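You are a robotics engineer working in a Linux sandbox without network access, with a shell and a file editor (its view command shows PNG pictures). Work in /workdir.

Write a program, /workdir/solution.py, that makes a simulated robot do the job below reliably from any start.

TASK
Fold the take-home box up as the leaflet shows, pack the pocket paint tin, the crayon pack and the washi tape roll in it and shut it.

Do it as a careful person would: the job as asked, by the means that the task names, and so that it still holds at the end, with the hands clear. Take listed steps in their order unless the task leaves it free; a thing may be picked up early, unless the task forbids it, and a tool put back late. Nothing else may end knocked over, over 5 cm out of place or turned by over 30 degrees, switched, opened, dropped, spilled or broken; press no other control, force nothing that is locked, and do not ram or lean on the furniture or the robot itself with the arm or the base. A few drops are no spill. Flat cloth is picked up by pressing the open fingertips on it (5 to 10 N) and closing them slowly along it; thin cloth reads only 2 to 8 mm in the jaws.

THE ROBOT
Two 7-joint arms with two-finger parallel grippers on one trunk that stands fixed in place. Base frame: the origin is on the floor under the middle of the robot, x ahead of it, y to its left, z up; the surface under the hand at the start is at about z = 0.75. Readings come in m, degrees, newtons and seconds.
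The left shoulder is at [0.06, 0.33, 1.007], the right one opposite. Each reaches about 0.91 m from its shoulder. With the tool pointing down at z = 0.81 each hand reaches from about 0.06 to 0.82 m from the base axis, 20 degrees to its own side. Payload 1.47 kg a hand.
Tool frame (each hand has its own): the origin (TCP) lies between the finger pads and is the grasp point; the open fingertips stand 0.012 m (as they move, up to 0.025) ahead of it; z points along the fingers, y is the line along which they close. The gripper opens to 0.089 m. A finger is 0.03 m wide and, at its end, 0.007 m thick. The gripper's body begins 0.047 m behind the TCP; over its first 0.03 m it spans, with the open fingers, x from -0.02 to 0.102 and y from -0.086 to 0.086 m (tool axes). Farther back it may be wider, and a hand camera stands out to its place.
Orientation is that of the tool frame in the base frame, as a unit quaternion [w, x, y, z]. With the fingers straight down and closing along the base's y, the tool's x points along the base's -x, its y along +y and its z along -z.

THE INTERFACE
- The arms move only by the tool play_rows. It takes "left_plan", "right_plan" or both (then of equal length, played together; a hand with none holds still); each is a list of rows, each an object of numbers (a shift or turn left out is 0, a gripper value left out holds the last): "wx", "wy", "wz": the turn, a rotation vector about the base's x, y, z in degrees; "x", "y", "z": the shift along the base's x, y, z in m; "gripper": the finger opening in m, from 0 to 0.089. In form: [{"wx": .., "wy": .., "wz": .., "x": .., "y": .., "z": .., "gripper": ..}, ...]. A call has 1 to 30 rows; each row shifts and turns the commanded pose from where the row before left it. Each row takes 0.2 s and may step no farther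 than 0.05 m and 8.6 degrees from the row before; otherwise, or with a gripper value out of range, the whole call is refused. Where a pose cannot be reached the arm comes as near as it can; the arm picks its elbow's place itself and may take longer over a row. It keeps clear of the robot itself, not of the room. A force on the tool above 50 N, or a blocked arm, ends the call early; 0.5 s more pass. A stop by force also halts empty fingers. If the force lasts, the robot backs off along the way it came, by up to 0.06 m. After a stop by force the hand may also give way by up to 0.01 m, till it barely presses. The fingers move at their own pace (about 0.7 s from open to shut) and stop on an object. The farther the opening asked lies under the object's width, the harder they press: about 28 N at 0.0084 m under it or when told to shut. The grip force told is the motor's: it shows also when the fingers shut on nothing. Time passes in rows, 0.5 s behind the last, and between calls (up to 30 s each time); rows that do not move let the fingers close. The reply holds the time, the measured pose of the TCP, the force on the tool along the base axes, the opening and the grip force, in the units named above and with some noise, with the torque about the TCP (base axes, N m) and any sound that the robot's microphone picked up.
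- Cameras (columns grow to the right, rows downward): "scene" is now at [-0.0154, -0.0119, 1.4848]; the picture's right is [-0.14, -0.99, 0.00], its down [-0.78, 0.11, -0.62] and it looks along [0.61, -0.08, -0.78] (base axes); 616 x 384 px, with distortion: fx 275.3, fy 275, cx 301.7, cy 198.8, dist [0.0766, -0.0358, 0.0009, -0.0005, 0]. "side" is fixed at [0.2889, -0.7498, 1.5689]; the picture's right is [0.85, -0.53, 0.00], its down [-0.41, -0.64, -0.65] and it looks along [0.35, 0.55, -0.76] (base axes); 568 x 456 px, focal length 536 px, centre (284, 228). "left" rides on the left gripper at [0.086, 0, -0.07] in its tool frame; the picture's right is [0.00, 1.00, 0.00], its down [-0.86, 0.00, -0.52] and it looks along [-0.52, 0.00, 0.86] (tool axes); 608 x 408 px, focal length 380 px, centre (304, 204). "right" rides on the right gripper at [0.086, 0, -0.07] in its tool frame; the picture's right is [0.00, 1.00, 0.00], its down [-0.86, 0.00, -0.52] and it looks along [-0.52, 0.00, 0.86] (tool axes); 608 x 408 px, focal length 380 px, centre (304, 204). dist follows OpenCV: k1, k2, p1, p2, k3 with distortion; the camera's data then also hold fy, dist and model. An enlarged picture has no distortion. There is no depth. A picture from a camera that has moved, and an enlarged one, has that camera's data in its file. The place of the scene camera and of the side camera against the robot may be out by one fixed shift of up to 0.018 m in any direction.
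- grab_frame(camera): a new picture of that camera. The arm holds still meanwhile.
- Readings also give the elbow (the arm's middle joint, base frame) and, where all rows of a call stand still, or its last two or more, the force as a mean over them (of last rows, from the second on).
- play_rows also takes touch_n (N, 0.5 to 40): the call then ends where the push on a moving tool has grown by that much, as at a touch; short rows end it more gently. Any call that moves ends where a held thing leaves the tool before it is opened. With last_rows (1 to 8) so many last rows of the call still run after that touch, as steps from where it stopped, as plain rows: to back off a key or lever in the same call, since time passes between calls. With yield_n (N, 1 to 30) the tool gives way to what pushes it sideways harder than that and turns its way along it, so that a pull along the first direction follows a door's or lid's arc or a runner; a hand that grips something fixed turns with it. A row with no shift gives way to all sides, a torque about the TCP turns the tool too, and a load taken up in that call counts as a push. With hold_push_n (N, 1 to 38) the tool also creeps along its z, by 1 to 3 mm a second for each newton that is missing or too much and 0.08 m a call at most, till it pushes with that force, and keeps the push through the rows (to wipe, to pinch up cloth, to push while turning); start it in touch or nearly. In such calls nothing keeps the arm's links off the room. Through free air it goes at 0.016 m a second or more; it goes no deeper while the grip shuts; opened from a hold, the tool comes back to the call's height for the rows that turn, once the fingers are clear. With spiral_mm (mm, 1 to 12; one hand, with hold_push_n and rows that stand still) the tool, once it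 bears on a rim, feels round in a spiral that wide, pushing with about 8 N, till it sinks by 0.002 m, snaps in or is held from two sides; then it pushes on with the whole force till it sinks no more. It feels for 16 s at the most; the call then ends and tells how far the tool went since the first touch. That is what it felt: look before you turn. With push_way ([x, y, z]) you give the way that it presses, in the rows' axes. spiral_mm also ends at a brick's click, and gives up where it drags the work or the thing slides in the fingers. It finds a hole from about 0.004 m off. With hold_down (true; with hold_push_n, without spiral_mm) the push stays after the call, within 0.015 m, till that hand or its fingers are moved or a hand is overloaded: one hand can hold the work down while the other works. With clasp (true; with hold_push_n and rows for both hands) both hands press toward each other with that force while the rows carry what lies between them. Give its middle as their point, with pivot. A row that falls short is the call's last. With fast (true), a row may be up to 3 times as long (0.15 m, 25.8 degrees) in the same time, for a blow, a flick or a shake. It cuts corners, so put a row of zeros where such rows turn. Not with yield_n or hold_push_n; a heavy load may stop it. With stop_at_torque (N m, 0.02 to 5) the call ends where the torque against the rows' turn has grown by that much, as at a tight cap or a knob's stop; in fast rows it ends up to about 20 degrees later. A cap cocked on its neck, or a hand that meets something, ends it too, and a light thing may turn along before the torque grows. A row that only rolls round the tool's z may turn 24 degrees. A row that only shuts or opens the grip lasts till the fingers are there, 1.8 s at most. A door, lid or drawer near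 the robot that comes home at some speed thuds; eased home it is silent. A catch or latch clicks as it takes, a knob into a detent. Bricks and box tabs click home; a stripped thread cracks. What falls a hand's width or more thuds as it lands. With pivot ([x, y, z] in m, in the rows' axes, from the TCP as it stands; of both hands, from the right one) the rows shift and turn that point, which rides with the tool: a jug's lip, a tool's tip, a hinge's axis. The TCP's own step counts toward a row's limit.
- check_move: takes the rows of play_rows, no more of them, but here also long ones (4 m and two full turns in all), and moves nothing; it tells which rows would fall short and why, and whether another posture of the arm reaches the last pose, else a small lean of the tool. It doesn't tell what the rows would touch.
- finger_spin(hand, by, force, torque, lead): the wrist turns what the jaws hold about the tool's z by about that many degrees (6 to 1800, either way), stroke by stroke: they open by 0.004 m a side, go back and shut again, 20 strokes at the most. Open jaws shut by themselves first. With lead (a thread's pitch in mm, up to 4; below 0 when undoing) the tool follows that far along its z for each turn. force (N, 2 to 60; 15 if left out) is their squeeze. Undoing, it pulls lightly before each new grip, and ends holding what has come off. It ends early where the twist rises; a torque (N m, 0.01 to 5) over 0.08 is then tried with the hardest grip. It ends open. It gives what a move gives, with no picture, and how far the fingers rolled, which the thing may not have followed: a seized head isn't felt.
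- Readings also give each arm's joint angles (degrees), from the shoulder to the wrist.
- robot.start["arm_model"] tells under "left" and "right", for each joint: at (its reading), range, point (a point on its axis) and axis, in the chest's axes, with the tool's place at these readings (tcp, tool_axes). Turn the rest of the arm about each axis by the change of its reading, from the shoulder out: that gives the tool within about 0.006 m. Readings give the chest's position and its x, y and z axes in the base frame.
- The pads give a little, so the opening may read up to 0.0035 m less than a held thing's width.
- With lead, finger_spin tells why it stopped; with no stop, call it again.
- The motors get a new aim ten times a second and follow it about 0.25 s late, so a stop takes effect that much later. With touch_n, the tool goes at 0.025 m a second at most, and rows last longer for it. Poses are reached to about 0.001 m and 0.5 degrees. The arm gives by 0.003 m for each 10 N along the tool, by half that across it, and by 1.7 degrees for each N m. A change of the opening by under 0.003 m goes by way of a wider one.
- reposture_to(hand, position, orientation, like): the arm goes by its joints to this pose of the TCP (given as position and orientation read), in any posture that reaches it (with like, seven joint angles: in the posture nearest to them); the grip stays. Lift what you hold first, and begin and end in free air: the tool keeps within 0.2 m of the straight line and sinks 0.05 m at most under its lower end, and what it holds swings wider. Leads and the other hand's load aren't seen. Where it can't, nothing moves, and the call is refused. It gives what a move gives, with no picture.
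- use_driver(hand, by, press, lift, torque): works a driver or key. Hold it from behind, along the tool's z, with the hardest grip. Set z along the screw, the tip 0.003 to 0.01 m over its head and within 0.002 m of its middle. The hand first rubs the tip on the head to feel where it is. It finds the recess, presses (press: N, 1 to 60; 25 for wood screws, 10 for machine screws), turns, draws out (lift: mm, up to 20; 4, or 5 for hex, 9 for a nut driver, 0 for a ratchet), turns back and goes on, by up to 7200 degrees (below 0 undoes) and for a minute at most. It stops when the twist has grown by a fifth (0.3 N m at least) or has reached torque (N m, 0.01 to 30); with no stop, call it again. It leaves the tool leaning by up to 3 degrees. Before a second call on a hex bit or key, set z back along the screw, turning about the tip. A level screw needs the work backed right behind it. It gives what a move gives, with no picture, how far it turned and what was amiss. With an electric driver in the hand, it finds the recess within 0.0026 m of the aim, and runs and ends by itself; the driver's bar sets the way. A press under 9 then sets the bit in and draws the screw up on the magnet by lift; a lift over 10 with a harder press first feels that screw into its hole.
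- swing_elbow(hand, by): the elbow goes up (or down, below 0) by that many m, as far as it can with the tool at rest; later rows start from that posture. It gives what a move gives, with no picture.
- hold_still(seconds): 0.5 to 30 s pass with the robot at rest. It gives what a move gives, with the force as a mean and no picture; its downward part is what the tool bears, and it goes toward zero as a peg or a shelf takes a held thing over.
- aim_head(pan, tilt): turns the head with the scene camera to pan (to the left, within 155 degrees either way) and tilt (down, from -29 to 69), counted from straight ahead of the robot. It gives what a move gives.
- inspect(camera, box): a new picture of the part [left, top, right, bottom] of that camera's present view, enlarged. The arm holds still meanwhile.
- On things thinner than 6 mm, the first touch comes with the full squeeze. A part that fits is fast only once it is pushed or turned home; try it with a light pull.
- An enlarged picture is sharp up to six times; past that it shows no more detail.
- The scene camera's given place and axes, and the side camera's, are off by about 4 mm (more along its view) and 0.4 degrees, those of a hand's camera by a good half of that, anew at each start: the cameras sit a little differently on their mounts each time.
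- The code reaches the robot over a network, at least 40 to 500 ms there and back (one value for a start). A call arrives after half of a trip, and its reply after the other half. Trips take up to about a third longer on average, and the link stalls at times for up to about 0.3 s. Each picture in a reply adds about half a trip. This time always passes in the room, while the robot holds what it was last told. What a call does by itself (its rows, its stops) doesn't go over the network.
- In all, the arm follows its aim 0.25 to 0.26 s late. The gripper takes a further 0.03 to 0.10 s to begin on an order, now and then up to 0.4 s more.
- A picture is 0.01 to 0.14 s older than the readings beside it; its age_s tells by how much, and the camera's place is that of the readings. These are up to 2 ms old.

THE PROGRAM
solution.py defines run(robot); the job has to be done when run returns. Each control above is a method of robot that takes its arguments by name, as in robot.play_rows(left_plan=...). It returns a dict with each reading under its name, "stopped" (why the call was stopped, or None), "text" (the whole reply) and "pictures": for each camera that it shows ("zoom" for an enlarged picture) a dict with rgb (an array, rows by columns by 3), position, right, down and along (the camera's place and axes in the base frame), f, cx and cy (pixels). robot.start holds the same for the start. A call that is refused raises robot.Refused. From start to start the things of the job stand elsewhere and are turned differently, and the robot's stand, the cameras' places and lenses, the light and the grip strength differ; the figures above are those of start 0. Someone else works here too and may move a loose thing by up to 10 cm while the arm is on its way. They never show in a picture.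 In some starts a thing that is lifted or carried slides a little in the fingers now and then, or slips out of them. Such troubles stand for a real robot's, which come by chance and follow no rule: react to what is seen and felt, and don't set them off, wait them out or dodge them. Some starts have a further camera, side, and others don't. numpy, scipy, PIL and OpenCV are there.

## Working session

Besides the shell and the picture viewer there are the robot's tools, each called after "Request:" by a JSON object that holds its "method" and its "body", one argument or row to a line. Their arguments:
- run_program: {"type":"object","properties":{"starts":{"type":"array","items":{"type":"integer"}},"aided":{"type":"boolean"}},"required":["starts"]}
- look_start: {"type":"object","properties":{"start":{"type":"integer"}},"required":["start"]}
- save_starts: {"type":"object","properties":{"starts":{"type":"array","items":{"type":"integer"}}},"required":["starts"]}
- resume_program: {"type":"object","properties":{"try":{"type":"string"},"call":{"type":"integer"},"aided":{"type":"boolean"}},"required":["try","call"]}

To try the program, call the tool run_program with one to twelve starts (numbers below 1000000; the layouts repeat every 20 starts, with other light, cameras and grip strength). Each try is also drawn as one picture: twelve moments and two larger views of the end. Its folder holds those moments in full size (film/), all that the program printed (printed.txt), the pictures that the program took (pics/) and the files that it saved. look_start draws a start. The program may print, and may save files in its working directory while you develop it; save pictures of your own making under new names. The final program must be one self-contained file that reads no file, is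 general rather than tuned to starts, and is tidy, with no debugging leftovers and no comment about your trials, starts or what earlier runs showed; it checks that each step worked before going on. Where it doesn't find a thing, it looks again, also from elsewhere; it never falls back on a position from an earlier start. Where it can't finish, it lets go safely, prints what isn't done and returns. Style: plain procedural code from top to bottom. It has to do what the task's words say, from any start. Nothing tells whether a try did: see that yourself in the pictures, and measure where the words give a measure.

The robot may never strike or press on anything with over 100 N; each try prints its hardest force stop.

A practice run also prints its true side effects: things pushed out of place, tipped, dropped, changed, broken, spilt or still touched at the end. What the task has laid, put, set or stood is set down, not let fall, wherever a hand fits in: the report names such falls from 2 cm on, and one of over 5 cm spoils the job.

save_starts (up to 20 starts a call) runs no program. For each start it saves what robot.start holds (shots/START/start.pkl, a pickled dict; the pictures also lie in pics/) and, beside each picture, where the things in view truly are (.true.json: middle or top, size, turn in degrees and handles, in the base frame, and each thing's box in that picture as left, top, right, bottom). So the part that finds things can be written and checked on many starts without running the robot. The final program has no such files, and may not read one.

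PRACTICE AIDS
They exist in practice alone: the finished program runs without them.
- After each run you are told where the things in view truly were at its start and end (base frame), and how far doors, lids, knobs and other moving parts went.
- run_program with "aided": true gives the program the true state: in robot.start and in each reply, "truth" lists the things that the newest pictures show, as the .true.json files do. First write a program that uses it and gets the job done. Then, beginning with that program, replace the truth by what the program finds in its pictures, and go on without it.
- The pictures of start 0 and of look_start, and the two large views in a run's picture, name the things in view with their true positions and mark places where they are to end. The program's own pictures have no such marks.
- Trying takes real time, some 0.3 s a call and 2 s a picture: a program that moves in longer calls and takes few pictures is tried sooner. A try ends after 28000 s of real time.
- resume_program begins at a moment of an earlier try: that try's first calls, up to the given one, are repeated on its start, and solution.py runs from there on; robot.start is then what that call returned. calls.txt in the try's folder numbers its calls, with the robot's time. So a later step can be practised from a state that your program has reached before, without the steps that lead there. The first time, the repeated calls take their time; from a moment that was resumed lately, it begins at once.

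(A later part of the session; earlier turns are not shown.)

Request:
{"method": "run_program", "body": {
  "starts": [515,506,518,500,501,502,503,504,505,507]
}}

```text
start 515: the program ran to its end; ended at 836 s after 489 calls; force stops 0; side effects: none; picture: runs/101_start515/film.png
truly, at the start (base frame, m): take-home box middle [0.534, -0.188, 0.751], turned -176.0 degrees; pocket paint tin middle [0.459, 0.109, 0.759], turned 85.0 degrees; take-home box inside top [0.534, -0.189, 0.753], turned -176.0 degrees; crayon pack middle [0.596, 0.254, 0.759], turned 3.0 degrees; washi tape roll middle [0.615, 0.07, 0.759], turned -56.0 degrees; take-home box right side middle [0.426, -0.195, 0.751], turned to -0.0 degrees (shut 90.0, open 0.0); take-home box right back ear middle [0.434, -0.308, 0.751], turned to 0.0 degrees (shut 90.0, open 0.0); take-home box right front ear middle [0.418, -0.083, 0.751], turned to -0.0 degrees (shut 90.0, open 0.0); take-home box back wall middle [0.542, -0.301, 0.751], turned to -0.0 degrees (shut 90.0, open 0.0); take-home box front wall middle [0.526, -0.075, 0.751], turned to -0.0 degrees (shut 90.0, open 0.0); take-home box wall top middle [0.524, -0.045, 0.751], turned to -0.0 degrees (shut 90.0, open 0.0); take-home box right lid wing middle [0.453, -0.419, 0.751], turned to 0.0 degrees (shut 90.0, open 0.0); take-home box inner wall middle [0.522, -0.015, 0.751], turned to -0.0 degrees (shut 90.0, open 0.0); take-home box left side middle [0.642, -0.18, 0.751], turned to -0.0 degrees (shut 90.0, open 0.0); take-home box lid middle [0.55, -0.408, 0.751], turned to 0.0 degrees (shut 90.0, open 0.0); take-home box left back ear middle [0.65, -0.292, 0.751], turned to 0.0 degrees (shut 90.0, open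 0.0)
truly, at the end (base frame, m): take-home box middle [0.472, -0.086, 0.751], turned -178.0 degrees; pocket paint tin middle [0.439, -0.117, 0.762], turned 93.0 degrees; take-home box inside top [0.472, -0.088, 0.753], turned -178.0 degrees; crayon pack middle [0.504, -0.112, 0.762], turned 92.0 degrees; washi tape roll middle [0.452, -0.045, 0.762], turned -17.0 degrees; take-home box right back ear middle [0.423, -0.172, 0.778], turned to 89.5 degrees (shut 90.0, open 0.0); take-home box back wall middle [0.476, -0.174, 0.778], turned to 87.6 degrees (shut 90.0, open 0.0)
truly, parts that move: take-home box right side turns from 90 (shut) to 0 (open) degrees: -0 at the start, -0 to 155.1 on the way, 89.4 at the end; take-home box right back ear turns from 90 (shut) to 0 (open) degrees: 0 at the start, -57.8 to 164.1 on the way, 89.5 at the end; take-home box right front ear turns from 90 (shut) to 0 (open) degrees: -0 at the start, -57.8 to 154.9 on the way, 89.6 at the end; take-home box back wall turns from 90 (shut) to 0 (open) degrees: -0 at the start, -0.1 to 90.5 on the way, 87.6 at the end; take-home box front wall turns from 90 (shut) to 0 (open) degrees: -0 at the start, -0 to 90.6 on the way, 89.5 at the end; take-home box wall top turns from 90 (shut) to 0 (open) degrees: -0 at the start, -0 to 121.8 on the way, 92 at the end; take-home box right lid wing turns from 90 (shut) to 0 (open) degrees: 0 at the start, 0 to 165.9 on the way, 90 at the end; take-home box inner wall turns from 90 (shut) to 0 (open) degrees: -0 at the start, -0.7 to 110 on the way, 87.3 at the end
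Could not fold the near wing: the near wing does not stand square.
The box is folded, packed and shut.

start 506: the program ran to its end; ended at 672 s after 384 calls; force stops 0; side effects: none; picture: runs/101_start506/film.png
truly, at the start (base frame, m): take-home box middle [0.329, -0.009, 0.751], turned 177.0 degrees; pocket paint tin middle [0.358, 0.286, 0.759], turned -119.0 degrees; take-home box inside top [0.329, -0.011, 0.753], turned 177.0 degrees; crayon pack middle [0.534, 0.259, 0.759], turned -67.0 degrees; washi tape roll middle [0.545, 0.153, 0.759], turned 142.0 degrees; take-home box left side middle [0.437, -0.015, 0.751], turned to -0.0 degrees (shut 90.0, open 0.0); take-home box left back ear middle [0.43, -0.128, 0.751], turned to 0.0 degrees (shut 90.0, open 0.0); take-home box left front ear middle [0.443, 0.097, 0.751], turned to -0.0 degrees (shut 90.0, open 0.0); take-home box back wall middle [0.322, -0.122, 0.751], turned to -0.0 degrees (shut 90.0, open 0.0); take-home box front wall middle [0.336, 0.104, 0.751], turned to -0.0 degrees (shut 90.0, open 0.0); box leaflet middle [0.643, -0.226, 0.883], turned -108.0 degrees; take-home box wall top middle [0.337, 0.134, 0.751], turned to -0.0 degrees (shut 90.0, open 0.0); take-home box left lid wing middle [0.413, -0.239, 0.751], turned to 0.0 degrees (shut 90.0, open 0.0); take-home box inner wall middle [0.339, 0.163, 0.751], turned to -0.0 degrees (shut 90.0, open 0.0); take-home box right side middle [0.221, -0.002, 0.751], turned to -0.0 degrees (shut 90.0, open 0.0); take-home box lid middle [0.316, -0.23, 0.751], turned to 0.0 degrees (shut 90.0, open 0.0)
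truly, at the end (base frame, m): take-home box middle [0.341, -0.043, 0.751], turned -170.0 degrees; pocket paint tin middle [0.358, 0.286, 0.759], turned -119.0 degrees; take-home box inside top [0.341, -0.045, 0.753], turned -170.0 degrees; crayon pack middle [0.534, 0.259, 0.759], turned -67.0 degrees; washi tape roll middle [0.545, 0.153, 0.759], turned 142.0 degrees; take-home box lid flap middle [0.388, -0.326, 0.879], turned to -0.9 degrees (shut 90.0, open 0.0); take-home box right lid wing middle [0.278, -0.259, 0.825], turned to 8.9 degrees (shut 90.0, open 0.0); take-home box lid middle [0.374, -0.242, 0.82], turned to 9.7 degrees (shut 90.0, open 0.0); take-home box left lid wing middle [0.471, -0.229, 0.822], turned to 0.1 degrees (shut 90.0, open 0.0); folded painting t-shirt middle [0.589, 0.675, 0.781], turned -89.0 degrees; take-home box back wall middle [0.359, -0.152, 0.763], turned to 25.0 degrees (shut 90.0, open 0.0); take-home box right back ear middle [0.303, -0.137, 0.778], turned to 84.0 degrees (shut 90.0, open 0.0)
truly, parts that move: take-home box left side turns from 90 (shut) to 0 (open) degrees: -0 at the start, -0 to 159.5 on the way, 89.6 at the end; take-home box left back ear turns from 90 (shut) to 0 (open) degrees: 0 at the start, -72.1 to 162.1 on the way, 83.5 at the end; take-home box left front ear turns from 90 (shut) to 0 (open) degrees: -0 at the start, -72.2 to 155 on the way, 89.6 at the end; take-home box back wall turns from 90 (shut) to 0 (open) degrees: -0 at the start, -0.1 to 38.8 on the way, 25 at the end; take-home box front wall turns from 90 (shut) to 0 (open) degrees: -0 at the start, -0 to 90.6 on the way, 89.5 at the end; take-home box wall top turns from 90 (shut) to 0 (open) degrees: -0 at the start, -0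 to 122.4 on the way, 93.8 at the end; take-home box left lid wing turns from 90 (shut) to 0 (open) degrees: 0 at the start, 0 to 0.2 on the way, 0.1 at the end; take-home box inner wall turns from 90 (shut) to 0 (open) degrees: -0 at the start, -1.6 to 108.6 on the way, 85.4 at the end
Could not fold the near wing: the right hand cannot reach there.
Could not fold the near wing: the right hand cannot reach there.
Could not fold the near wing: the right hand cannot reach there.
Could not fold the near wing: the right hand cannot reach there.
Could not fold the near wing: the right hand cannot reach there.
Not done: fold the near wing, fold the far wing, fold the flap, pack the items, shut the lid.

start 518: the program ran to its end; ended at 853 s after 467 calls; force stops 0; side effects: none; picture: runs/101_start518/film.png
truly, at the start (base frame, m): take-home box middle [0.437, -0.002, 0.751], turned -179.0 degrees; pocket paint tin middle [0.483, 0.27, 0.759], turned -160.0 degrees; take-home box inside top [0.437, -0.004, 0.753], turned -179.0 degrees; crayon pack middle [0.258, 0.113, 0.759], turned -72.0 degrees; washi tape roll middle [0.317, 0.206, 0.759], turned -91.0 degrees; take-home box back wall middle [0.438, -0.115, 0.751], turned to -0.0 degrees (shut 90.0, open 0.0); take-home box left back ear middle [0.546, -0.113, 0.751], turned to 0.0 degrees (shut 90.0, open 0.0); take-home box lid middle [0.44, -0.223, 0.751], turned to 0.0 degrees (shut 90.0, open 0.0); take-home box right back ear middle [0.33, -0.116, 0.751], turned to 0.0 degrees (shut 90.0, open 0.0); take-home box inner wall middle [0.435, 0.171, 0.751], turned to -0.0 degrees (shut 90.0, open 0.0); take-home box left lid wing middle [0.537, -0.225, 0.751], turned to 0.0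 degrees (shut 90.0, open 0.0); take-home box left side middle [0.545, -0.001, 0.751], turned to -0.0 degrees (shut 90.0, open 0.0); take-home box right lid wing middle [0.342, -0.228, 0.751], turned to 0.0 degrees (shut 90.0, open 0.0); take-home box wall top middle [0.435, 0.141, 0.751], turned to -0.0 degrees (shut 90.0, open 0.0); box leaflet middle [0.667, -0.238, 0.883], turned -93.0 degrees; take-home box right side middle [0.329, -0.003, 0.751], turned to -0.0 degrees (shut 90.0, open 0.0)
truly, at the end (base frame, m): take-home box middle [0.36, -0.036, 0.751], turned -170.0 degrees; pocket paint tin middle [0.329, -0.072, 0.762], turned -80.0 degrees; take-home box inside top [0.36, -0.038, 0.753], turned -170.0 degrees; crayon pack middle [0.397, -0.058, 0.762], turned -80.0 degrees; washi tape roll middle [0.327, -0.003, 0.762], turned -125.0 degrees; folded painting t-shirt middle [0.589, 0.675, 0.781], turned -89.0 degrees
truly, parts that move: take-home box back wall turns from 90 (shut) to 0 (open) degrees: -0 at the start, -0 to 90.5 on the way, 87.6 at the end; take-home box left back ear turns from 90 (shut) to 0 (open) degrees: 0 at the start, -70.6 to 161.6 on the way, 89.5 at the end; take-home box lid turns from 90 (shut) to 0 (open) degrees: 0 at the start, -0.3 to 92.7 on the way, 92.7 at the end; take-home box right back ear turns from 90 (shut) to 0 (open) degrees: 0 at the start, -68.3 to 162.2 on the way, 89.5 at the end; take-home box inner wall turns from 90 (shut) to 0 (open) degrees: -0 at the start, -0 to 109.9 on the way, 85.5 at the end; take-home box left lid wing turns from 90 (shut) to 0 (open) degrees: 0 at the start, 0 to 165.5 on the way, 90.4 at the end; take-home box left side turns from 90 (shut) to 0 (open) degrees: -0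 at the start, -0 to 158.9 on the way, 89.6 at the end; take-home box right lid wing turns from 90 (shut) to 0 (open) degrees: 0 at the start, 0 to 162.9 on the way, 88 at the end
The box is folded, packed and shut.

start 500: the program ran to its end; ended at 978 s after 476 calls; force stops 0; side effects: none; picture: runs/101_start500/film.png
truly, at the start (base frame, m): take-home box middle [0.626, -0.22, 0.751], turned -179.0 degrees; pocket paint tin middle [0.51, 0.098, 0.759], turned 156.0 degrees; take-home box inside top [0.626, -0.221, 0.753], turned -179.0 degrees; crayon pack middle [0.786, 0.158, 0.759], turned -171.0 degrees; washi tape roll middle [0.634, 0.047, 0.759], turned -111.0 degrees; take-home box right side middle [0.518, -0.222, 0.751], turned to -0.0 degrees (shut 90.0, open 0.0); take-home box right front ear middle [0.516, -0.109, 0.751], turned to -0.0 degrees (shut 90.0, open 0.0); take-home box right back ear middle [0.52, -0.334, 0.751], turned to 0.0 degrees (shut 90.0, open 0.0); take-home box inner wall middle [0.622, -0.047, 0.751], turned to -0.0 degrees (shut 90.0, open 0.0); take-home box wall top middle [0.623, -0.076, 0.751], turned to -0.0 degrees (shut 90.0, open 0.0); take-home box front wall middle [0.624, -0.106, 0.751], turned to -0.0 degrees (shut 90.0, open 0.0); take-home box back wall middle [0.628, -0.333, 0.751], turned to -0.0 degrees (shut 90.0, open 0.0); take-home box right lid wing middle [0.533, -0.446, 0.751], turned to 0.0 degrees (shut 90.0, open 0.0); take-home box lid middle [0.631, -0.441, 0.751], turned to 0.0 degrees (shut 90.0, open 0.0); take-home box left side middle [0.734, -0.217, 0.751], turned to -0.0 degrees (shut 90.0, open 0.0); take-home box left front ear middle [0.732, -0.105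, 0.751], turned to -0.0 degrees (shut 90.0, open 0.0)
truly, at the end (base frame, m): take-home box middle [0.52, -0.059, 0.751], turned 179.0 degrees; pocket paint tin middle [0.481, -0.092, 0.762], turned 89.0 degrees; take-home box inside top [0.52, -0.061, 0.753], turned 179.0 degrees; crayon pack middle [0.549, -0.085, 0.762], turned -91.0 degrees; washi tape roll middle [0.501, -0.02, 0.762], turned -160.0 degrees
truly, parts that move: take-home box right side turns from 90 (shut) to 0 (open) degrees: -0 at the start, -0 to 158.5 on the way, 89.7 at the end; take-home box right front ear turns from 90 (shut) to 0 (open) degrees: -0 at the start, -69.5 to 155.9 on the way, 89.6 at the end; take-home box right back ear turns from 90 (shut) to 0 (open) degrees: 0 at the start, -69.4 to 163 on the way, 89.5 at the end; take-home box inner wall turns from 90 (shut) to 0 (open) degrees: -0 at the start, -1.6 to 109.6 on the way, 85.2 at the end; take-home box wall top turns from 90 (shut) to 0 (open) degrees: -0 at the start, -0 to 125.5 on the way, 94 at the end; take-home box front wall turns from 90 (shut) to 0 (open) degrees: -0 at the start, -0 to 91.2 on the way, 89.5 at the end; take-home box back wall turns from 90 (shut) to 0 (open) degrees: -0 at the start, -0 to 90.5 on the way, 87.6 at the end; take-home box right lid wing turns from 90 (shut) to 0 (open) degrees: 0 at the start, 0 to 163.1 on the way, 89.2 at the end
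The box is folded, packed and shut.

start 501: the program ran to its end; ended at 825 s after 463 calls; force stops 0; side effects: none; picture: runs/101_start501/film.png
truly, at the start (base frame, m): take-home box middle [0.473, -0.179, 0.751], turned 141.0 degrees; pocket paint tin middle [0.453, 0.156, 0.759], turned -111.0 degrees; take-home box inside top [0.472, -0.18, 0.753], turned 141.0 degrees; crayon pack middle [0.603, 0.113, 0.759], turned -110.0 degrees; washi tape roll middle [0.384, 0.069, 0.759], turned -89.0 degrees; take-home box right front ear middle [0.459, -0.024, 0.751], turned to -0.0 degrees (shut 90.0, open 0.0); take-home box back wall middle [0.402, -0.267, 0.751], turned to -0.0 degrees (shut 90.0, open 0.0); take-home box left back ear middle [0.486, -0.334, 0.751], turned to 0.0 degrees (shut 90.0, open 0.0); take-home box left side middle [0.557, -0.247, 0.751], turned to -0.0 degrees (shut 90.0, open 0.0); take-home box inner wall middle [0.581, -0.045, 0.751], turned to -0.0 degrees (shut 90.0, open 0.0); take-home box right back ear middle [0.318, -0.199, 0.751], turned to 0.0 degrees (shut 90.0, open 0.0); take-home box right side middle [0.389, -0.111, 0.751], turned to -0.0 degrees (shut 90.0, open 0.0); take-home box wall top middle [0.563, -0.068, 0.751], turned to -0.0 degrees (shut 90.0, open 0.0); take-home box lid middle [0.334, -0.351, 0.751], turned to -0.0 degrees (shut 90.0, open 0.0); take-home box front wall middle [0.544, -0.091, 0.751], turned to -0.0 degrees (shut 90.0, open 0.0); take-home box left lid wing middle [0.408, -0.415, 0.751], turned to 0.0 degrees (shut 90.0, open 0.0)
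truly, at the end (base frame, m): take-home box middle [0.43, -0.129, 0.751], turned 179.0 degrees; pocket paint tin middle [0.397, -0.162, 0.762], turned -90.0 degrees; take-home box inside top [0.43, -0.131, 0.753], turned 179.0 degrees; crayon pack middle [0.461, -0.157, 0.762], turned -92.0 degrees; washi tape roll middle [0.407, -0.091, 0.762], turned -137.0 degrees; take-home box right back ear middle [0.376, -0.212, 0.778], turned to 89.5 degrees (shut 90.0, open 0.0); take-home box back wall middle [0.429, -0.217, 0.778], turned to 87.6 degrees (shut 90.0, open 0.0); take-home box left back ear middle [0.481, -0.214, 0.778], turned to 89.5 degrees (shut 90.0, open 0.0); take-home box lid middle [0.43, -0.137, 0.805], turned to 91.9 degrees (shut 90.0, open 0.0); take-home box right lid wing middle [0.352, -0.132, 0.785], turned to 88.0 degrees (shut 90.0, open 0.0)
truly, parts that move: take-home box right front ear turns from 90 (shut) to 0 (open) degrees: -0 at the start, -55 to 155.1 on the way, 89.6 at the end; take-home box back wall turns from 90 (shut) to 0 (open) degrees: -0 at the start, -0.1 to 90.5 on the way, 87.6 at the end; take-home box left back ear turns from 90 (shut) to 0 (open) degrees: 0 at the start, -68.4 to 161.9 on the way, 89.5 at the end; take-home box left side turns from 90 (shut) to 0 (open) degrees: -0 at the start, -0 to 158.7 on the way, 89.6 at the end; take-home box inner wall turns from 90 (shut) to 0 (open) degrees: -0 at the start, -0 to 109.1 on the way, 85.4 at the end; take-home box right back ear turns from 90 (shut) to 0 (open) degrees: 0 at the start, -54.9 to 161.9 on the way, 89.5 at the end; take-home box right side turns from 90 (shut) to 0 (open) degrees: -0 at the start, -0 to 154.4 on the way, 89.6 at the end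; take-home box wall top turns from 90 (shut) to 0 (open) degrees: -0 at the start, -0 to 121.9 on the way, 93.8 at the end
The box is folded, packed and shut.

start 502: the program ran to its end; ended at 803 s after 477 calls; force stops 0; side effects: none; picture: runs/101_start502/film.png
truly, at the start (base frame, m): take-home box middle [0.533, -0.229, 0.751], turned -164.0 degrees; pocket paint tin middle [0.55, 0.133, 0.759], turned -97.0 degrees; take-home box inside top [0.533, -0.231, 0.753], turned -164.0 degrees; crayon pack middle [0.7, -0.055, 0.759], turned -79.0 degrees; washi tape roll middle [0.468, 0.024, 0.759], turned -5.0 degrees; take-home box right front ear middle [0.398, -0.151, 0.751], turned to -0.0 degrees (shut 90.0, open 0.0); take-home box right side middle [0.429, -0.259, 0.751], turned to -0.0 degrees (shut 90.0, open 0.0); take-home box front wall middle [0.502, -0.121, 0.751], turned to -0.0 degrees (shut 90.0, open 0.0); take-home box wall top middle [0.493, -0.092, 0.751], turned to -0.0 degrees (shut 90.0, open 0.0); take-home box inner wall middle [0.485, -0.063, 0.751], turned to -0.0 degrees (shut 90.0, open 0.0); take-home box right back ear middle [0.46, -0.367, 0.751], turned to 0.0 degrees (shut 90.0, open 0.0); take-home box back wall middle [0.564, -0.338, 0.751], turned to -0.0 degrees (shut 90.0, open 0.0); take-home box left front ear middle [0.606, -0.091, 0.751], turned to -0.0 degrees (shut 90.0, open 0.0); take-home box left side middle [0.637, -0.2, 0.751], turned to -0.0 degrees (shut 90.0, open 0.0); take-home box left back ear middle [0.668, -0.308, 0.751], turned to 0.0 degrees (shut 90.0, open 0.0); take-home box right lid wing middle [0.501, -0.472, 0.751], turned to 0.0 degrees (shut 90.0, open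 0.0)
truly, at the end (base frame, m): take-home box middle [0.519, -0.055, 0.751], turned -180.0 degrees; pocket paint tin middle [0.485, -0.085, 0.762], turned -89.0 degrees; take-home box inside top [0.519, -0.057, 0.753], turned -180.0 degrees; crayon pack middle [0.552, -0.079, 0.762], turned -89.0 degrees; washi tape roll middle [0.494, -0.017, 0.762], turned -48.0 degrees
truly, parts that move: take-home box right front ear turns from 90 (shut) to 0 (open) degrees: -0 at the start, -69.5 to 155.8 on the way, 89.6 at the end; take-home box right side turns from 90 (shut) to 0 (open) degrees: -0 at the start, -0 to 158.5 on the way, 89.6 at the end; take-home box front wall turns from 90 (shut) to 0 (open) degrees: -0 at the start, -0.1 to 90.5 on the way, 89.5 at the end; take-home box wall top turns from 90 (shut) to 0 (open) degrees: -0 at the start, -0 to 118.5 on the way, 93.6 at the end; take-home box inner wall turns from 90 (shut) to 0 (open) degrees: -0 at the start, -0 to 109.4 on the way, 85.6 at the end; take-home box right back ear turns from 90 (shut) to 0 (open) degrees: 0 at the start, -69.4 to 164.7 on the way, 89.5 at the end; take-home box back wall turns from 90 (shut) to 0 (open) degrees: -0 at the start, -0.5 to 90.5 on the way, 87.6 at the end; take-home box left front ear turns from 90 (shut) to 0 (open) degrees: -0 at the start, -53.3 to 156.7 on the way, 89.6 at the end
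The box is folded, packed and shut.

start 503: the program ran to its end; ended at 838 s after 488 calls; force stops 1, the hardest at 50 N; side effects: none; picture: runs/101_start503/film.png
truly, at the start (base frame, m): take-home box middle [0.555, -0.304, 0.751], turned -179.0 degrees; pocket paint tin middle [0.383, 0.116, 0.759], turned -26.0 degrees; take-home box inside top [0.555, -0.305, 0.753], turned -179.0 degrees; crayon pack middle [0.497, 0.159, 0.759], turned -34.0 degrees; washi tape roll middle [0.548, -0.05, 0.759], turned -12.0 degrees; take-home box right side middle [0.447, -0.305, 0.751], turned to -0.0 degrees (shut 90.0, open 0.0); take-home box right front ear middle [0.445, -0.193, 0.751], turned to -0.0 degrees (shut 90.0, open 0.0); take-home box right back ear middle [0.449, -0.418, 0.751], turned to 0.0 degrees (shut 90.0, open 0.0); take-home box front wall middle [0.553, -0.19, 0.751], turned to -0.0 degrees (shut 90.0, open 0.0); take-home box back wall middle [0.557, -0.417, 0.751], turned to -0.0 degrees (shut 90.0, open 0.0); take-home box wall top middle [0.553, -0.161, 0.751], turned to -0.0 degrees (shut 90.0, open 0.0); take-home box inner wall middle [0.552, -0.131, 0.751], turned to -0.0 degrees (shut 90.0, open 0.0); take-home box right lid wing middle [0.461, -0.53, 0.751], turned to 0.0 degrees (shut 90.0, open 0.0); take-home box left side middle [0.663, -0.302, 0.751], turned to -0.0 degrees (shut 90.0, open 0.0); take-home box lid middle [0.558, -0.525, 0.751], turned to 0.0 degrees (shut 90.0, open 0.0); take-home box left front ear middle [0.661, -0.19, 0.751], turned to -0.0 degrees (shut 90.0, open 0.0)
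truly, at the end (base frame, m): take-home box middle [0.432, -0.154, 0.751], turned -179.0 degrees; pocket paint tin middle [0.395, -0.182, 0.762], turned -89.0 degrees; take-home box inside top [0.432, -0.155, 0.753], turned -179.0 degrees; crayon pack middle [0.464, -0.178, 0.762], turned -89.0 degrees; washi tape roll middle [0.408, -0.113, 0.762], turned -12.0 degrees; take-home box right back ear middle [0.382, -0.238, 0.778], turned to 89.5 degrees (shut 90.0, open 0.0); take-home box back wall middle [0.434, -0.241, 0.778], turned to 87.6 degrees (shut 90.0, open 0.0); take-home box left back ear middle [0.486, -0.236, 0.778], turned to 89.5 degrees (shut 90.0, open 0.0); take-home box lid middle [0.432, -0.161, 0.804], turned to 92.6 degrees (shut 90.0, open 0.0); take-home box right lid wing middle [0.355, -0.159, 0.784], turned to 88.0 degrees (shut 90.0, open 0.0); take-home box right side middle [0.351, -0.155, 0.778], turned to 89.6 degrees (shut 90.0, open 0.0); folded painting t-shirt middle [0.689, 0.526, 0.781], turned -89.0 degrees
truly, parts that move: take-home box right side turns from 90 (shut) to 0 (open) degrees: -0 at the start, -0 to 157.9 on the way, 89.6 at the end; take-home box right front ear turns from 90 (shut) to 0 (open) degrees: -0 at the start, -67.5 to 154.1 on the way, 89.6 at the end; take-home box right back ear turns from 90 (shut) to 0 (open) degrees: 0 at the start, -67.4 to 164 on the way, 89.5 at the end; take-home box front wall turns from 90 (shut) to 0 (open) degrees: -0 at the start, -0.1 to 90.6 on the way, 89.5 at the end; take-home box back wall turns from 90 (shut) to 0 (open) degrees: -0 at the start, -0.3 to 90.5 on the way, 87.6 at the end; take-home box wall top turns from 90 (shut) to 0 (open) degrees: -0 at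 the start, -0 to 118.2 on the way, 93.7 at the end; take-home box inner wall turns from 90 (shut) to 0 (open) degrees: -0 at the start, -0.4 to 110.3 on the way, 85.6 at the end; take-home box right lid wing turns from 90 (shut) to 0 (open) degrees: 0 at the start, 0 to 164.6 on the way, 88 at the end
Could not fold the first side: the right hand was stopped in row 19 (left hand): the force on the tool passed its limit at 50 N (the readings are from after the stop); the commanded pose is now the measured one.
The box is folded, packed and shut.

start 504: the program ran to its end; ended at 899 s after 520 calls; force stops 0; side effects: none; picture: runs/101_start504/film.png
truly, at the start (base frame, m): take-home box middle [0.51, -0.161, 0.751], turned -161.0 degrees; pocket paint tin middle [0.434, 0.136, 0.759], turned -32.0 degrees; take-home box inside top [0.51, -0.163, 0.753], turned -161.0 degrees; crayon pack middle [0.727, 0.046, 0.759], turned -42.0 degrees; washi tape roll middle [0.593, 0.108, 0.759], turned 42.0 degrees; take-home box back wall middle [0.546, -0.268, 0.751], turned to -0.0 degrees (shut 90.0, open 0.0); take-home box left back ear middle [0.648, -0.233, 0.751], turned to 0.0 degrees (shut 90.0, open 0.0); take-home box right back ear middle [0.444, -0.302, 0.751], turned to 0.0 degrees (shut 90.0, open 0.0); take-home box lid middle [0.581, -0.37, 0.751], turned to 0.0 degrees (shut 90.0, open 0.0); take-home box left side middle [0.612, -0.126, 0.751], turned to -0.0 degrees (shut 90.0, open 0.0); take-home box left lid wing middle [0.675, -0.342, 0.751], turned to 0.0 degrees (shut 90.0, open 0.0); take-home box right side middle [0.407, -0.196, 0.751], turned to -0.0 degrees (shut 90.0, open 0.0); take-home box right lid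 wing middle [0.49, -0.405, 0.751], turned to 0.0 degrees (shut 90.0, open 0.0); take-home box front wall middle [0.473, -0.054, 0.751], turned to -0.0 degrees (shut 90.0, open 0.0); take-home box lid flap middle [0.615, -0.468, 0.751], turned to 0.0 degrees (shut 90.0, open 0.0); take-home box left front ear middle [0.576, -0.02, 0.751], turned to -0.0 degrees (shut 90.0, open 0.0)
truly, at the end (base frame, m): take-home box middle [0.483, -0.09, 0.751], turned -179.0 degrees; pocket paint tin middle [0.452, -0.116, 0.762], turned -89.0 degrees; take-home box inside top [0.483, -0.092, 0.753], turned -179.0 degrees; crayon pack middle [0.511, -0.118, 0.762], turned -89.0 degrees; washi tape roll middle [0.464, -0.048, 0.762], turned -5.0 degrees; take-home box right back ear middle [0.432, -0.175, 0.778], turned to 89.5 degrees (shut 90.0, open 0.0); take-home box back wall middle [0.485, -0.178, 0.778], turned to 87.6 degrees (shut 90.0, open 0.0)
truly, parts that move: take-home box back wall turns from 90 (shut) to 0 (open) degrees: -0 at the start, -0 to 90.5 on the way, 87.6 at the end; take-home box left back ear turns from 90 (shut) to 0 (open) degrees: 0 at the start, -58.7 to 164 on the way, 89.5 at the end; take-home box right back ear turns from 90 (shut) to 0 (open) degrees: 0 at the start, -54.8 to 163.4 on the way, 89.5 at the end; take-home box lid turns from 90 (shut) to 0 (open) degrees: 0 at the start, -0.2 to 93 on the way, 93 at the end; take-home box left side turns from 90 (shut) to 0 (open) degrees: -0 at the start, -0 to 156 on the way, 89.4 at the end; take-home box left lid wing turns from 90 (shut) to 0 (open) degrees: 0 at the start, 0 to 165.9 on the way, 88.3 at the end; take-home box right side turns from 90 (shut) to 0 (open) degrees: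 -0 at the start, -0 to 154.3 on the way, 89.4 at the end; take-home box right lid wing turns from 90 (shut) to 0 (open) degrees: 0 at the start, 0 to 166.1 on the way, 90.2 at the end
Could not make room: the fingers met something over the crayon pack.
Could not make room: the paint tin slipped out.
The box is folded, packed and shut.

start 505: the program ran to its end; ended at 915 s after 490 calls; force stops 0; side effects: none; picture: runs/101_start505/film.png
truly, at the start (base frame, m): take-home box middle [0.506, -0.105, 0.751], turned -172.0 degrees; pocket paint tin middle [0.598, 0.121, 0.759], turned 28.0 degrees; take-home box inside top [0.506, -0.107, 0.753], turned -172.0 degrees; crayon pack middle [0.393, 0.154, 0.759], turned 177.0 degrees; washi tape roll middle [0.354, 0.072, 0.759], turned -161.0 degrees; take-home box right side middle [0.399, -0.121, 0.751], turned to -0.0 degrees (shut 90.0, open 0.0); take-home box right back ear middle [0.415, -0.232, 0.751], turned to 0.0 degrees (shut 90.0, open 0.0); take-home box back wall middle [0.522, -0.217, 0.751], turned to -0.0 degrees (shut 90.0, open 0.0); take-home box inner wall middle [0.481, 0.066, 0.751], turned to -0.0 degrees (shut 90.0, open 0.0); take-home box wall top middle [0.485, 0.037, 0.751], turned to -0.0 degrees (shut 90.0, open 0.0); take-home box right front ear middle [0.382, -0.009, 0.751], turned to -0.0 degrees (shut 90.0, open 0.0); take-home box right lid wing middle [0.442, -0.341, 0.751], turned to 0.0 degrees (shut 90.0, open 0.0); take-home box front wall middle [0.489, 0.007, 0.751], turned to -0.0 degrees (shut 90.0, open 0.0); take-home box lid middle [0.538, -0.324, 0.751], turned to 0.0 degrees (shut 90.0, open 0.0); take-home box left side middle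 [0.613, -0.089, 0.751], turned to -0.0 degrees (shut 90.0, open 0.0); take-home box left back ear middle [0.629, -0.201, 0.751], turned to 0.0 degrees (shut 90.0, open 0.0)
truly, at the end (base frame, m): take-home box middle [0.456, -0.1, 0.751], turned -180.0 degrees; pocket paint tin middle [0.424, -0.132, 0.762], turned 90.0 degrees; take-home box inside top [0.456, -0.101, 0.753], turned -180.0 degrees; crayon pack middle [0.488, -0.125, 0.762], turned 90.0 degrees; washi tape roll middle [0.426, -0.059, 0.762], turned 159.0 degrees; take-home box right back ear middle [0.404, -0.183, 0.778], turned to 89.5 degrees (shut 90.0, open 0.0); take-home box back wall middle [0.457, -0.187, 0.778], turned to 87.6 degrees (shut 90.0, open 0.0); take-home box left back ear middle [0.509, -0.183, 0.778], turned to 89.4 degrees (shut 90.0, open 0.0)
truly, parts that move: take-home box right side turns from 90 (shut) to 0 (open) degrees: -0 at the start, -0 to 154.3 on the way, 89.8 at the end; take-home box right back ear turns from 90 (shut) to 0 (open) degrees: 0 at the start, -54.5 to 164 on the way, 89.5 at the end; take-home box back wall turns from 90 (shut) to 0 (open) degrees: -0 at the start, -0.2 to 90.5 on the way, 87.6 at the end; take-home box inner wall turns from 90 (shut) to 0 (open) degrees: -0 at the start, -0.4 to 118.3 on the way, 87.9 at the end; take-home box wall top turns from 90 (shut) to 0 (open) degrees: -0 at the start, -0 to 121.9 on the way, 91.4 at the end; take-home box right front ear turns from 90 (shut) to 0 (open) degrees: -0 at the start, -54.6 to 154.3 on the way, 89.6 at the end; take-home box right lid wing turns from 90 (shut) to 0 (open) degrees: 0 at the start, 0 to 164.4 on the way, 88.6 at the end; take-home box front wall turns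 from 90 (shut) to 0 (open) degrees: -0 at the start, -0 to 90.6 on the way, 89.5 at the end
The box is folded, packed and shut.

start 507: the program ran to its end; ended at 755 s after 445 calls; force stops 0; side effects: none; picture: runs/101_start507/film.png
truly, at the start (base frame, m): take-home box middle [0.469, -0.135, 0.751], turned 164.0 degrees; pocket paint tin middle [0.474, 0.206, 0.759], turned 72.0 degrees; take-home box inside top [0.469, -0.136, 0.753], turned 164.0 degrees; crayon pack middle [0.673, 0.22, 0.759], turned 165.0 degrees; washi tape roll middle [0.373, 0.112, 0.759], turned 45.0 degrees; take-home box right side middle [0.365, -0.105, 0.751], turned to -0.0 degrees (shut 90.0, open 0.0); take-home box front wall middle [0.501, -0.026, 0.751], turned to -0.0 degrees (shut 90.0, open 0.0); take-home box back wall middle [0.438, -0.244, 0.751], turned to -0.0 degrees (shut 90.0, open 0.0); take-home box right front ear middle [0.397, 0.003, 0.751], turned to -0.0 degrees (shut 90.0, open 0.0); take-home box wall top middle [0.509, 0.003, 0.751], turned to -0.0 degrees (shut 90.0, open 0.0); take-home box left side middle [0.573, -0.165, 0.751], turned to -0.0 degrees (shut 90.0, open 0.0); take-home box right back ear middle [0.334, -0.213, 0.751], turned to 0.0 degrees (shut 90.0, open 0.0); take-home box inner wall middle [0.517, 0.031, 0.751], turned to -0.0 degrees (shut 90.0, open 0.0); take-home box left front ear middle [0.604, -0.057, 0.751], turned to -0.0 degrees (shut 90.0, open 0.0); take-home box left back ear middle [0.542, -0.273, 0.751], turned to 0.0 degrees (shut 90.0, open 0.0); take-home box lid middle [0.408, -0.347, 0.751], turned to 0.0 degrees (shut 90.0, open 0.0)
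truly, at the end (base frame, m): take-home box middle [0.452, -0.11, 0.751], turned -179.0 degrees; pocket paint tin middle [0.418, -0.142, 0.762], turned 91.0 degrees; take-home box inside top [0.452, -0.112, 0.753], turned -179.0 degrees; crayon pack middle [0.486, -0.13, 0.762], turned 90.0 degrees; washi tape roll middle [0.429, -0.07, 0.762], turned 0.0 degrees; take-home box right back ear middle [0.4, -0.194, 0.778], turned to 89.5 degrees (shut 90.0, open 0.0); take-home box back wall middle [0.453, -0.198, 0.778], turned to 87.6 degrees (shut 90.0, open 0.0); take-home box left back ear middle [0.505, -0.193, 0.778], turned to 89.5 degrees (shut 90.0, open 0.0)
truly, parts that move: take-home box right side turns from 90 (shut) to 0 (open) degrees: -0 at the start, -0 to 155.8 on the way, 89.6 at the end; take-home box front wall turns from 90 (shut) to 0 (open) degrees: -0 at the start, -0.1 to 91.3 on the way, 89.5 at the end; take-home box back wall turns from 90 (shut) to 0 (open) degrees: -0 at the start, -0.1 to 90.5 on the way, 87.6 at the end; take-home box right front ear turns from 90 (shut) to 0 (open) degrees: -0 at the start, -60.1 to 155 on the way, 89.6 at the end; take-home box wall top turns from 90 (shut) to 0 (open) degrees: -0 at the start, -0 to 122 on the way, 93.8 at the end; take-home box left side turns from 90 (shut) to 0 (open) degrees: -0 at the start, -0 to 158.1 on the way, 89.6 at the end; take-home box right back ear turns from 90 (shut) to 0 (open) degrees: 0 at the start, -60.1 to 163.4 on the way, 89.5 at the end; take-home box inner wall turns from 90 (shut) to 0 (open) degrees: -0 at the start, -0.3 to 109.1 on the way, 85.5 at the end
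The box is folded, packed and shut.
```

```bash
cd /workdir && ls runs/101_start506 runs/101_start506/film && sed -n 275,390p runs/101_start506/calls.txt | cut -c1-260
```

```text
runs/101_start506:
calls.txt
film
film.png
pics
printed.txt
solution.py

runs/101_start506/film:
00_0s.png
01_35s.png
02_51s.png
03_88s.png
04_115s.png
05_166s.png
06_211s.png
07_299s.png
08_371s.png
09_517s.png
10_605s.png
11_672s.png
275 472.1 s play_rows
276 473.5 s play_rows
277 474.5 s play_rows
278 478.0 s play_rows
279 479.2 s play_rows
280 481.8 s reposture_to
281 482.8 s play_rows
282 483.9 s play_rows
283 484.9 s play_rows
284 490.4 s play_rows
285 491.6 s play_rows
286 492.4 s reposture_to
287 492.5 s inspect
288 493.0 s inspect
289 499.3 s play_rows
290 500.5 s play_rows
291 502.1 s play_rows
292 503.7 s play_rows
293 505.3 s play_rows
294 506.9 s play_rows
295 507.0 s inspect
296 511.1 s play_rows
297 512.4 s play_rows
298 513.2 s play_rows
299 516.5 s play_rows
300 517.3 s play_rows
301 519.0 s play_rows
302 520.0 s play_rows
303 523.5 s play_rows
304 524.7 s play_rows
305 527.2 s reposture_to
306 528.3 s play_rows
307 529.5 s play_rows
308 530.5 s play_rows
309 535.9 s play_rows
310 537.1 s play_rows
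311 538.1 s reposture_to
312 538.2 s inspect
313 538.8 s inspect
314 545.0 s play_rows
315 546.3 s play_rows
316 547.9 s play_rows
317 549.5 s play_rows
318 551.1 s play_rows
319 551.2 s inspect
320 555.6 s play_rows
321 556.4 s play_rows
322 557.2 s play_rows
323 560.6 s play_rows
324 561.4 s play_rows
325 563.0 s play_rows
326 564.0 s play_rows
327 567.4 s play_rows
328 568.6 s play_rows
329 571.1 s reposture_to
330 572.2 s play_rows
331 573.4 s play_rows
332 574.4 s play_rows
333 579.9 s play_rows
334 581.0 s play_rows
335 581.9 s reposture_to
336 582.0 s inspect
337 582.5 s inspect
338 588.7 s play_rows
339 590.0 s play_rows
340 591.6 s play_rows
341 593.2 s play_rows
342 594.8 s play_rows
343 594.9 s inspect
344 599.1 s play_rows
345 600.5 s play_rows
346 601.2 s play_rows
347 604.7 s play_rows
348 606.1 s play_rows
349 607.1 s play_rows
350 610.5 s play_rows
351 611.5 s play_rows
352 614.0 s reposture_to
353 615.1 s play_rows
354 616.3 s play_rows
355 617.2 s play_rows
356 622.6 s play_rows
357 623.9 s play_rows
358 624.7 s reposture_to
359 624.8 s inspect
360 625.3 s inspect
361 631.9 s play_rows
362 633.2 s play_rows
363 634.8 s play_rows
364 636.4 s play_rows
365 638.0 s play_rows
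366 639.6 s play_rows
367 639.7 s inspect
368 644.1 s play_rows
369 645.4 s play_rows
370 646.2 s play_rows
371 649.7 s play_rows
372 650.5 s play_rows
373 651.3 s play_rows
374 652.9 s play_rows
375 653.9 s play_rows
376 657.3 s play_rows
377 658.5 s play_rows
378 661.1 s reposture_to
379 662.1 s play_rows
380 663.8 s play_rows
381 664.8 s play_rows
382 670.3 s play_rows
383 671.5 s play_rows
384 672.4 s reposture_to
```

View /workdir/runs/101_start506/film.png

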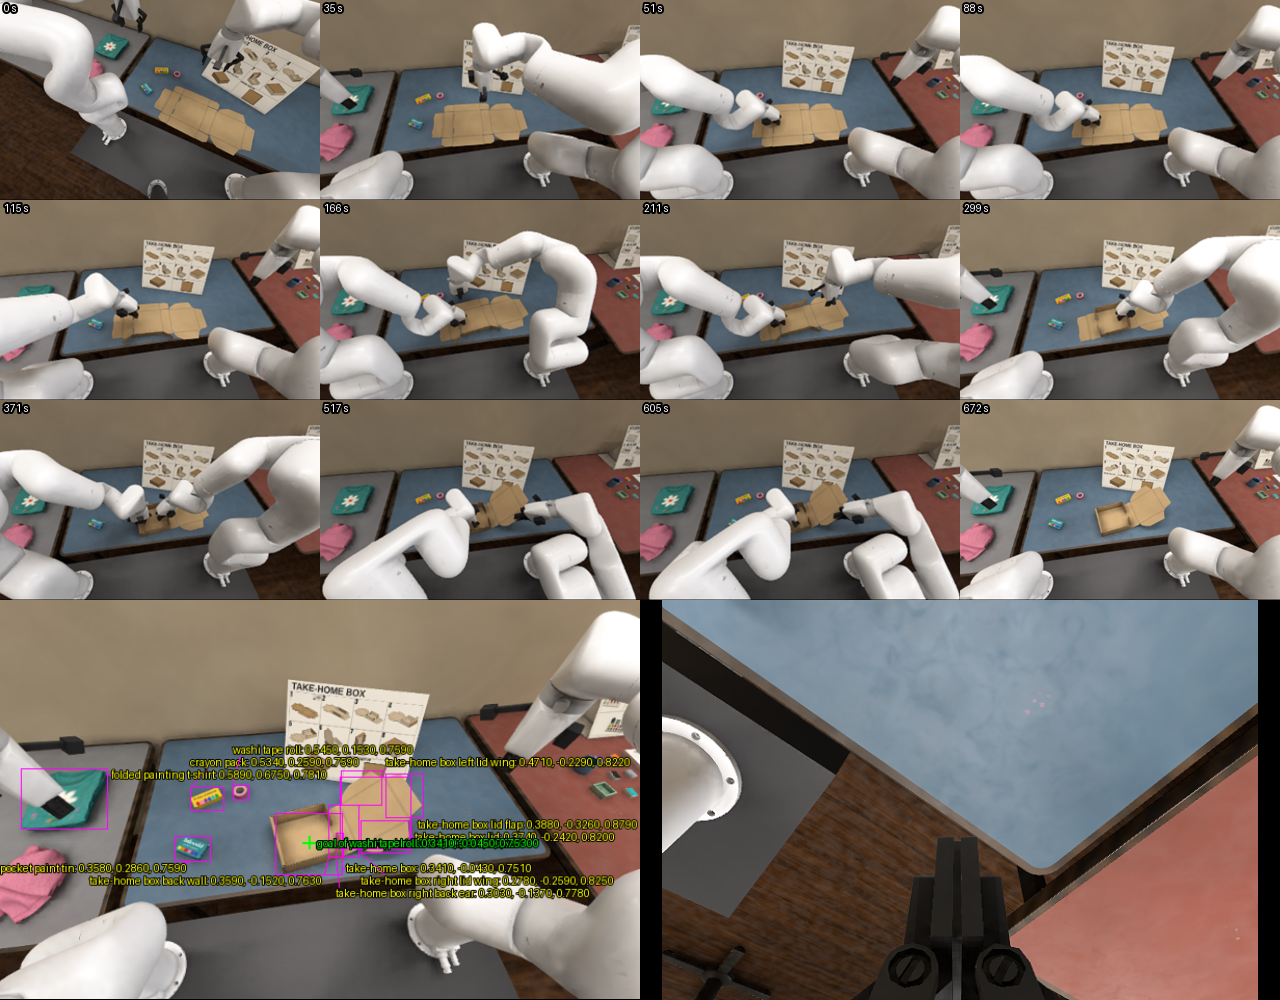

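```bash
cd /workdir && python dev/build.py dev retries=0 last=11 && grep -h "work" runs/*_start{6,26,46,66,406,306}/printed.txt 2>/dev/null | sort | uniq -c; ls -d runs/*_start{6,26,46,66,406} 2>/dev/null | tail -8
```

```text
      1   work [ 300. -140.    0.]
      1   work [340. -40.  10.]
      1   work [350. -20.  10.]
      2   work [350. -30.  10.]
runs/062_start6
runs/067_start6
runs/068_start6
runs/073_start46
runs/078_start66
runs/082_start66
runs/097_start406
runs/099_start406
```

Request:
{"method": "run_program", "body": {
  "starts": [506]
}}

```text
start 506: the program ran to its end; ended at 495 s after 285 calls; force stops 0; side effects: none; picture: runs/102_start506/film.png
truly, at the start (base frame, m): take-home box middle [0.329, -0.009, 0.751], turned 177.0 degrees; pocket paint tin middle [0.358, 0.286, 0.759], turned -119.0 degrees; take-home box inside top [0.329, -0.011, 0.753], turned 177.0 degrees; crayon pack middle [0.534, 0.259, 0.759], turned -67.0 degrees; washi tape roll middle [0.545, 0.153, 0.759], turned 142.0 degrees; take-home box left side middle [0.437, -0.015, 0.751], turned to -0.0 degrees (shut 90.0, open 0.0); take-home box left back ear middle [0.43, -0.128, 0.751], turned to 0.0 degrees (shut 90.0, open 0.0); take-home box left front ear middle [0.443, 0.097, 0.751], turned to -0.0 degrees (shut 90.0, open 0.0); take-home box back wall middle [0.322, -0.122, 0.751], turned to -0.0 degrees (shut 90.0, open 0.0); take-home box front wall middle [0.336, 0.104, 0.751], turned to -0.0 degrees (shut 90.0, open 0.0); box leaflet middle [0.643, -0.226, 0.883], turned -108.0 degrees; take-home box wall top middle [0.337, 0.134, 0.751], turned to -0.0 degrees (shut 90.0, open 0.0); take-home box left lid wing middle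 [0.413, -0.239, 0.751], turned to 0.0 degrees (shut 90.0, open 0.0); take-home box inner wall middle [0.339, 0.163, 0.751], turned to -0.0 degrees (shut 90.0, open 0.0); take-home box right side middle [0.221, -0.002, 0.751], turned to -0.0 degrees (shut 90.0, open 0.0); take-home box lid middle [0.316, -0.23, 0.751], turned to 0.0 degrees (shut 90.0, open 0.0)
truly, at the end (base frame, m): take-home box middle [0.338, -0.039, 0.751], turned -171.0 degrees; pocket paint tin middle [0.358, 0.286, 0.759], turned -119.0 degrees; take-home box inside top [0.338, -0.041, 0.753], turned -171.0 degrees; crayon pack middle [0.534, 0.259, 0.759], turned -67.0 degrees; washi tape roll middle [0.545, 0.153, 0.759], turned 142.0 degrees; take-home box lid flap middle [0.385, -0.324, 0.875], turned to -1.0 degrees (shut 90.0, open 0.0); take-home box right lid wing middle [0.275, -0.257, 0.821], turned to 5.3 degrees (shut 90.0, open 0.0); take-home box lid middle [0.371, -0.239, 0.818], turned to 10.7 degrees (shut 90.0, open 0.0); take-home box left lid wing middle [0.468, -0.226, 0.82], turned to 0.2 degrees (shut 90.0, open 0.0); folded painting t-shirt middle [0.589, 0.675, 0.781], turned -89.0 degrees; take-home box back wall middle [0.356, -0.149, 0.762], turned to 23.2 degrees (shut 90.0, open 0.0)
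truly, parts that move: take-home box left side turns from 90 (shut) to 0 (open) degrees: -0 at the start, -0 to 158.5 on the way, 89.6 at the end; take-home box left back ear turns from 90 (shut) to 0 (open) degrees: 0 at the start, -68.3 to 161.8 on the way, 83.4 at the end; take-home box left front ear turns from 90 (shut) to 0 (open) degrees: -0 at the start, -68.3 to 155.2 on the way, 89.6 at the end; take-home box back wall turns from 90 (shut) to 0 (open) degrees: -0 at the start, -0.1 to 39.1 on the way, 23.2 at the end; take-home box front wall turns from 90 (shut) to 0 (open) degrees: -0 at the start, -0 to 90.6 on the way, 89.5 at the end; take-home box wall top turns from 90 (shut) to 0 (open) degrees: -0 at the start, -0 to 120.1 on the way, 93.9 at the end; take-home box left lid wing turns from 90 (shut) to 0 (open) degrees: 0 at the start, 0 to 0.2 on the way, 0.2 at the end; take-home box inner wall turns from 90 (shut) to 0 (open) degrees: -0 at the start, -0.9 to 109 on the way, 85.3 at the end
  >> 2 left hand out of reach, approached as far as the arm can: row 16 (row 16: the arm would meet the robot's body; short by 0.004 m and 8.0 degrees)
  work [340. -40.  10.]
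  >> 271 right hand out of reach, approached as far as the arm can: row 7 (row 7: joint 2, 4 at its end (1 is at the shoulder); short by 0.006 m and 4.0 degrees)
  >> 272 right hand out of reach, approached as far as the arm can: row 1 (row 1: joint 2, 4 at its end (1 is at the shoulder); short by 0.004 m and 2.0 degrees)
  >> 273 right hand out of reach, approached as far as the arm can: row 1 (row 1: joint 2, 4 at its end (1 is at the shoulder); short by 0.009 m and 6.0 degrees)
Could not fold the near wing: the right hand cannot reach there.
dev stop
```

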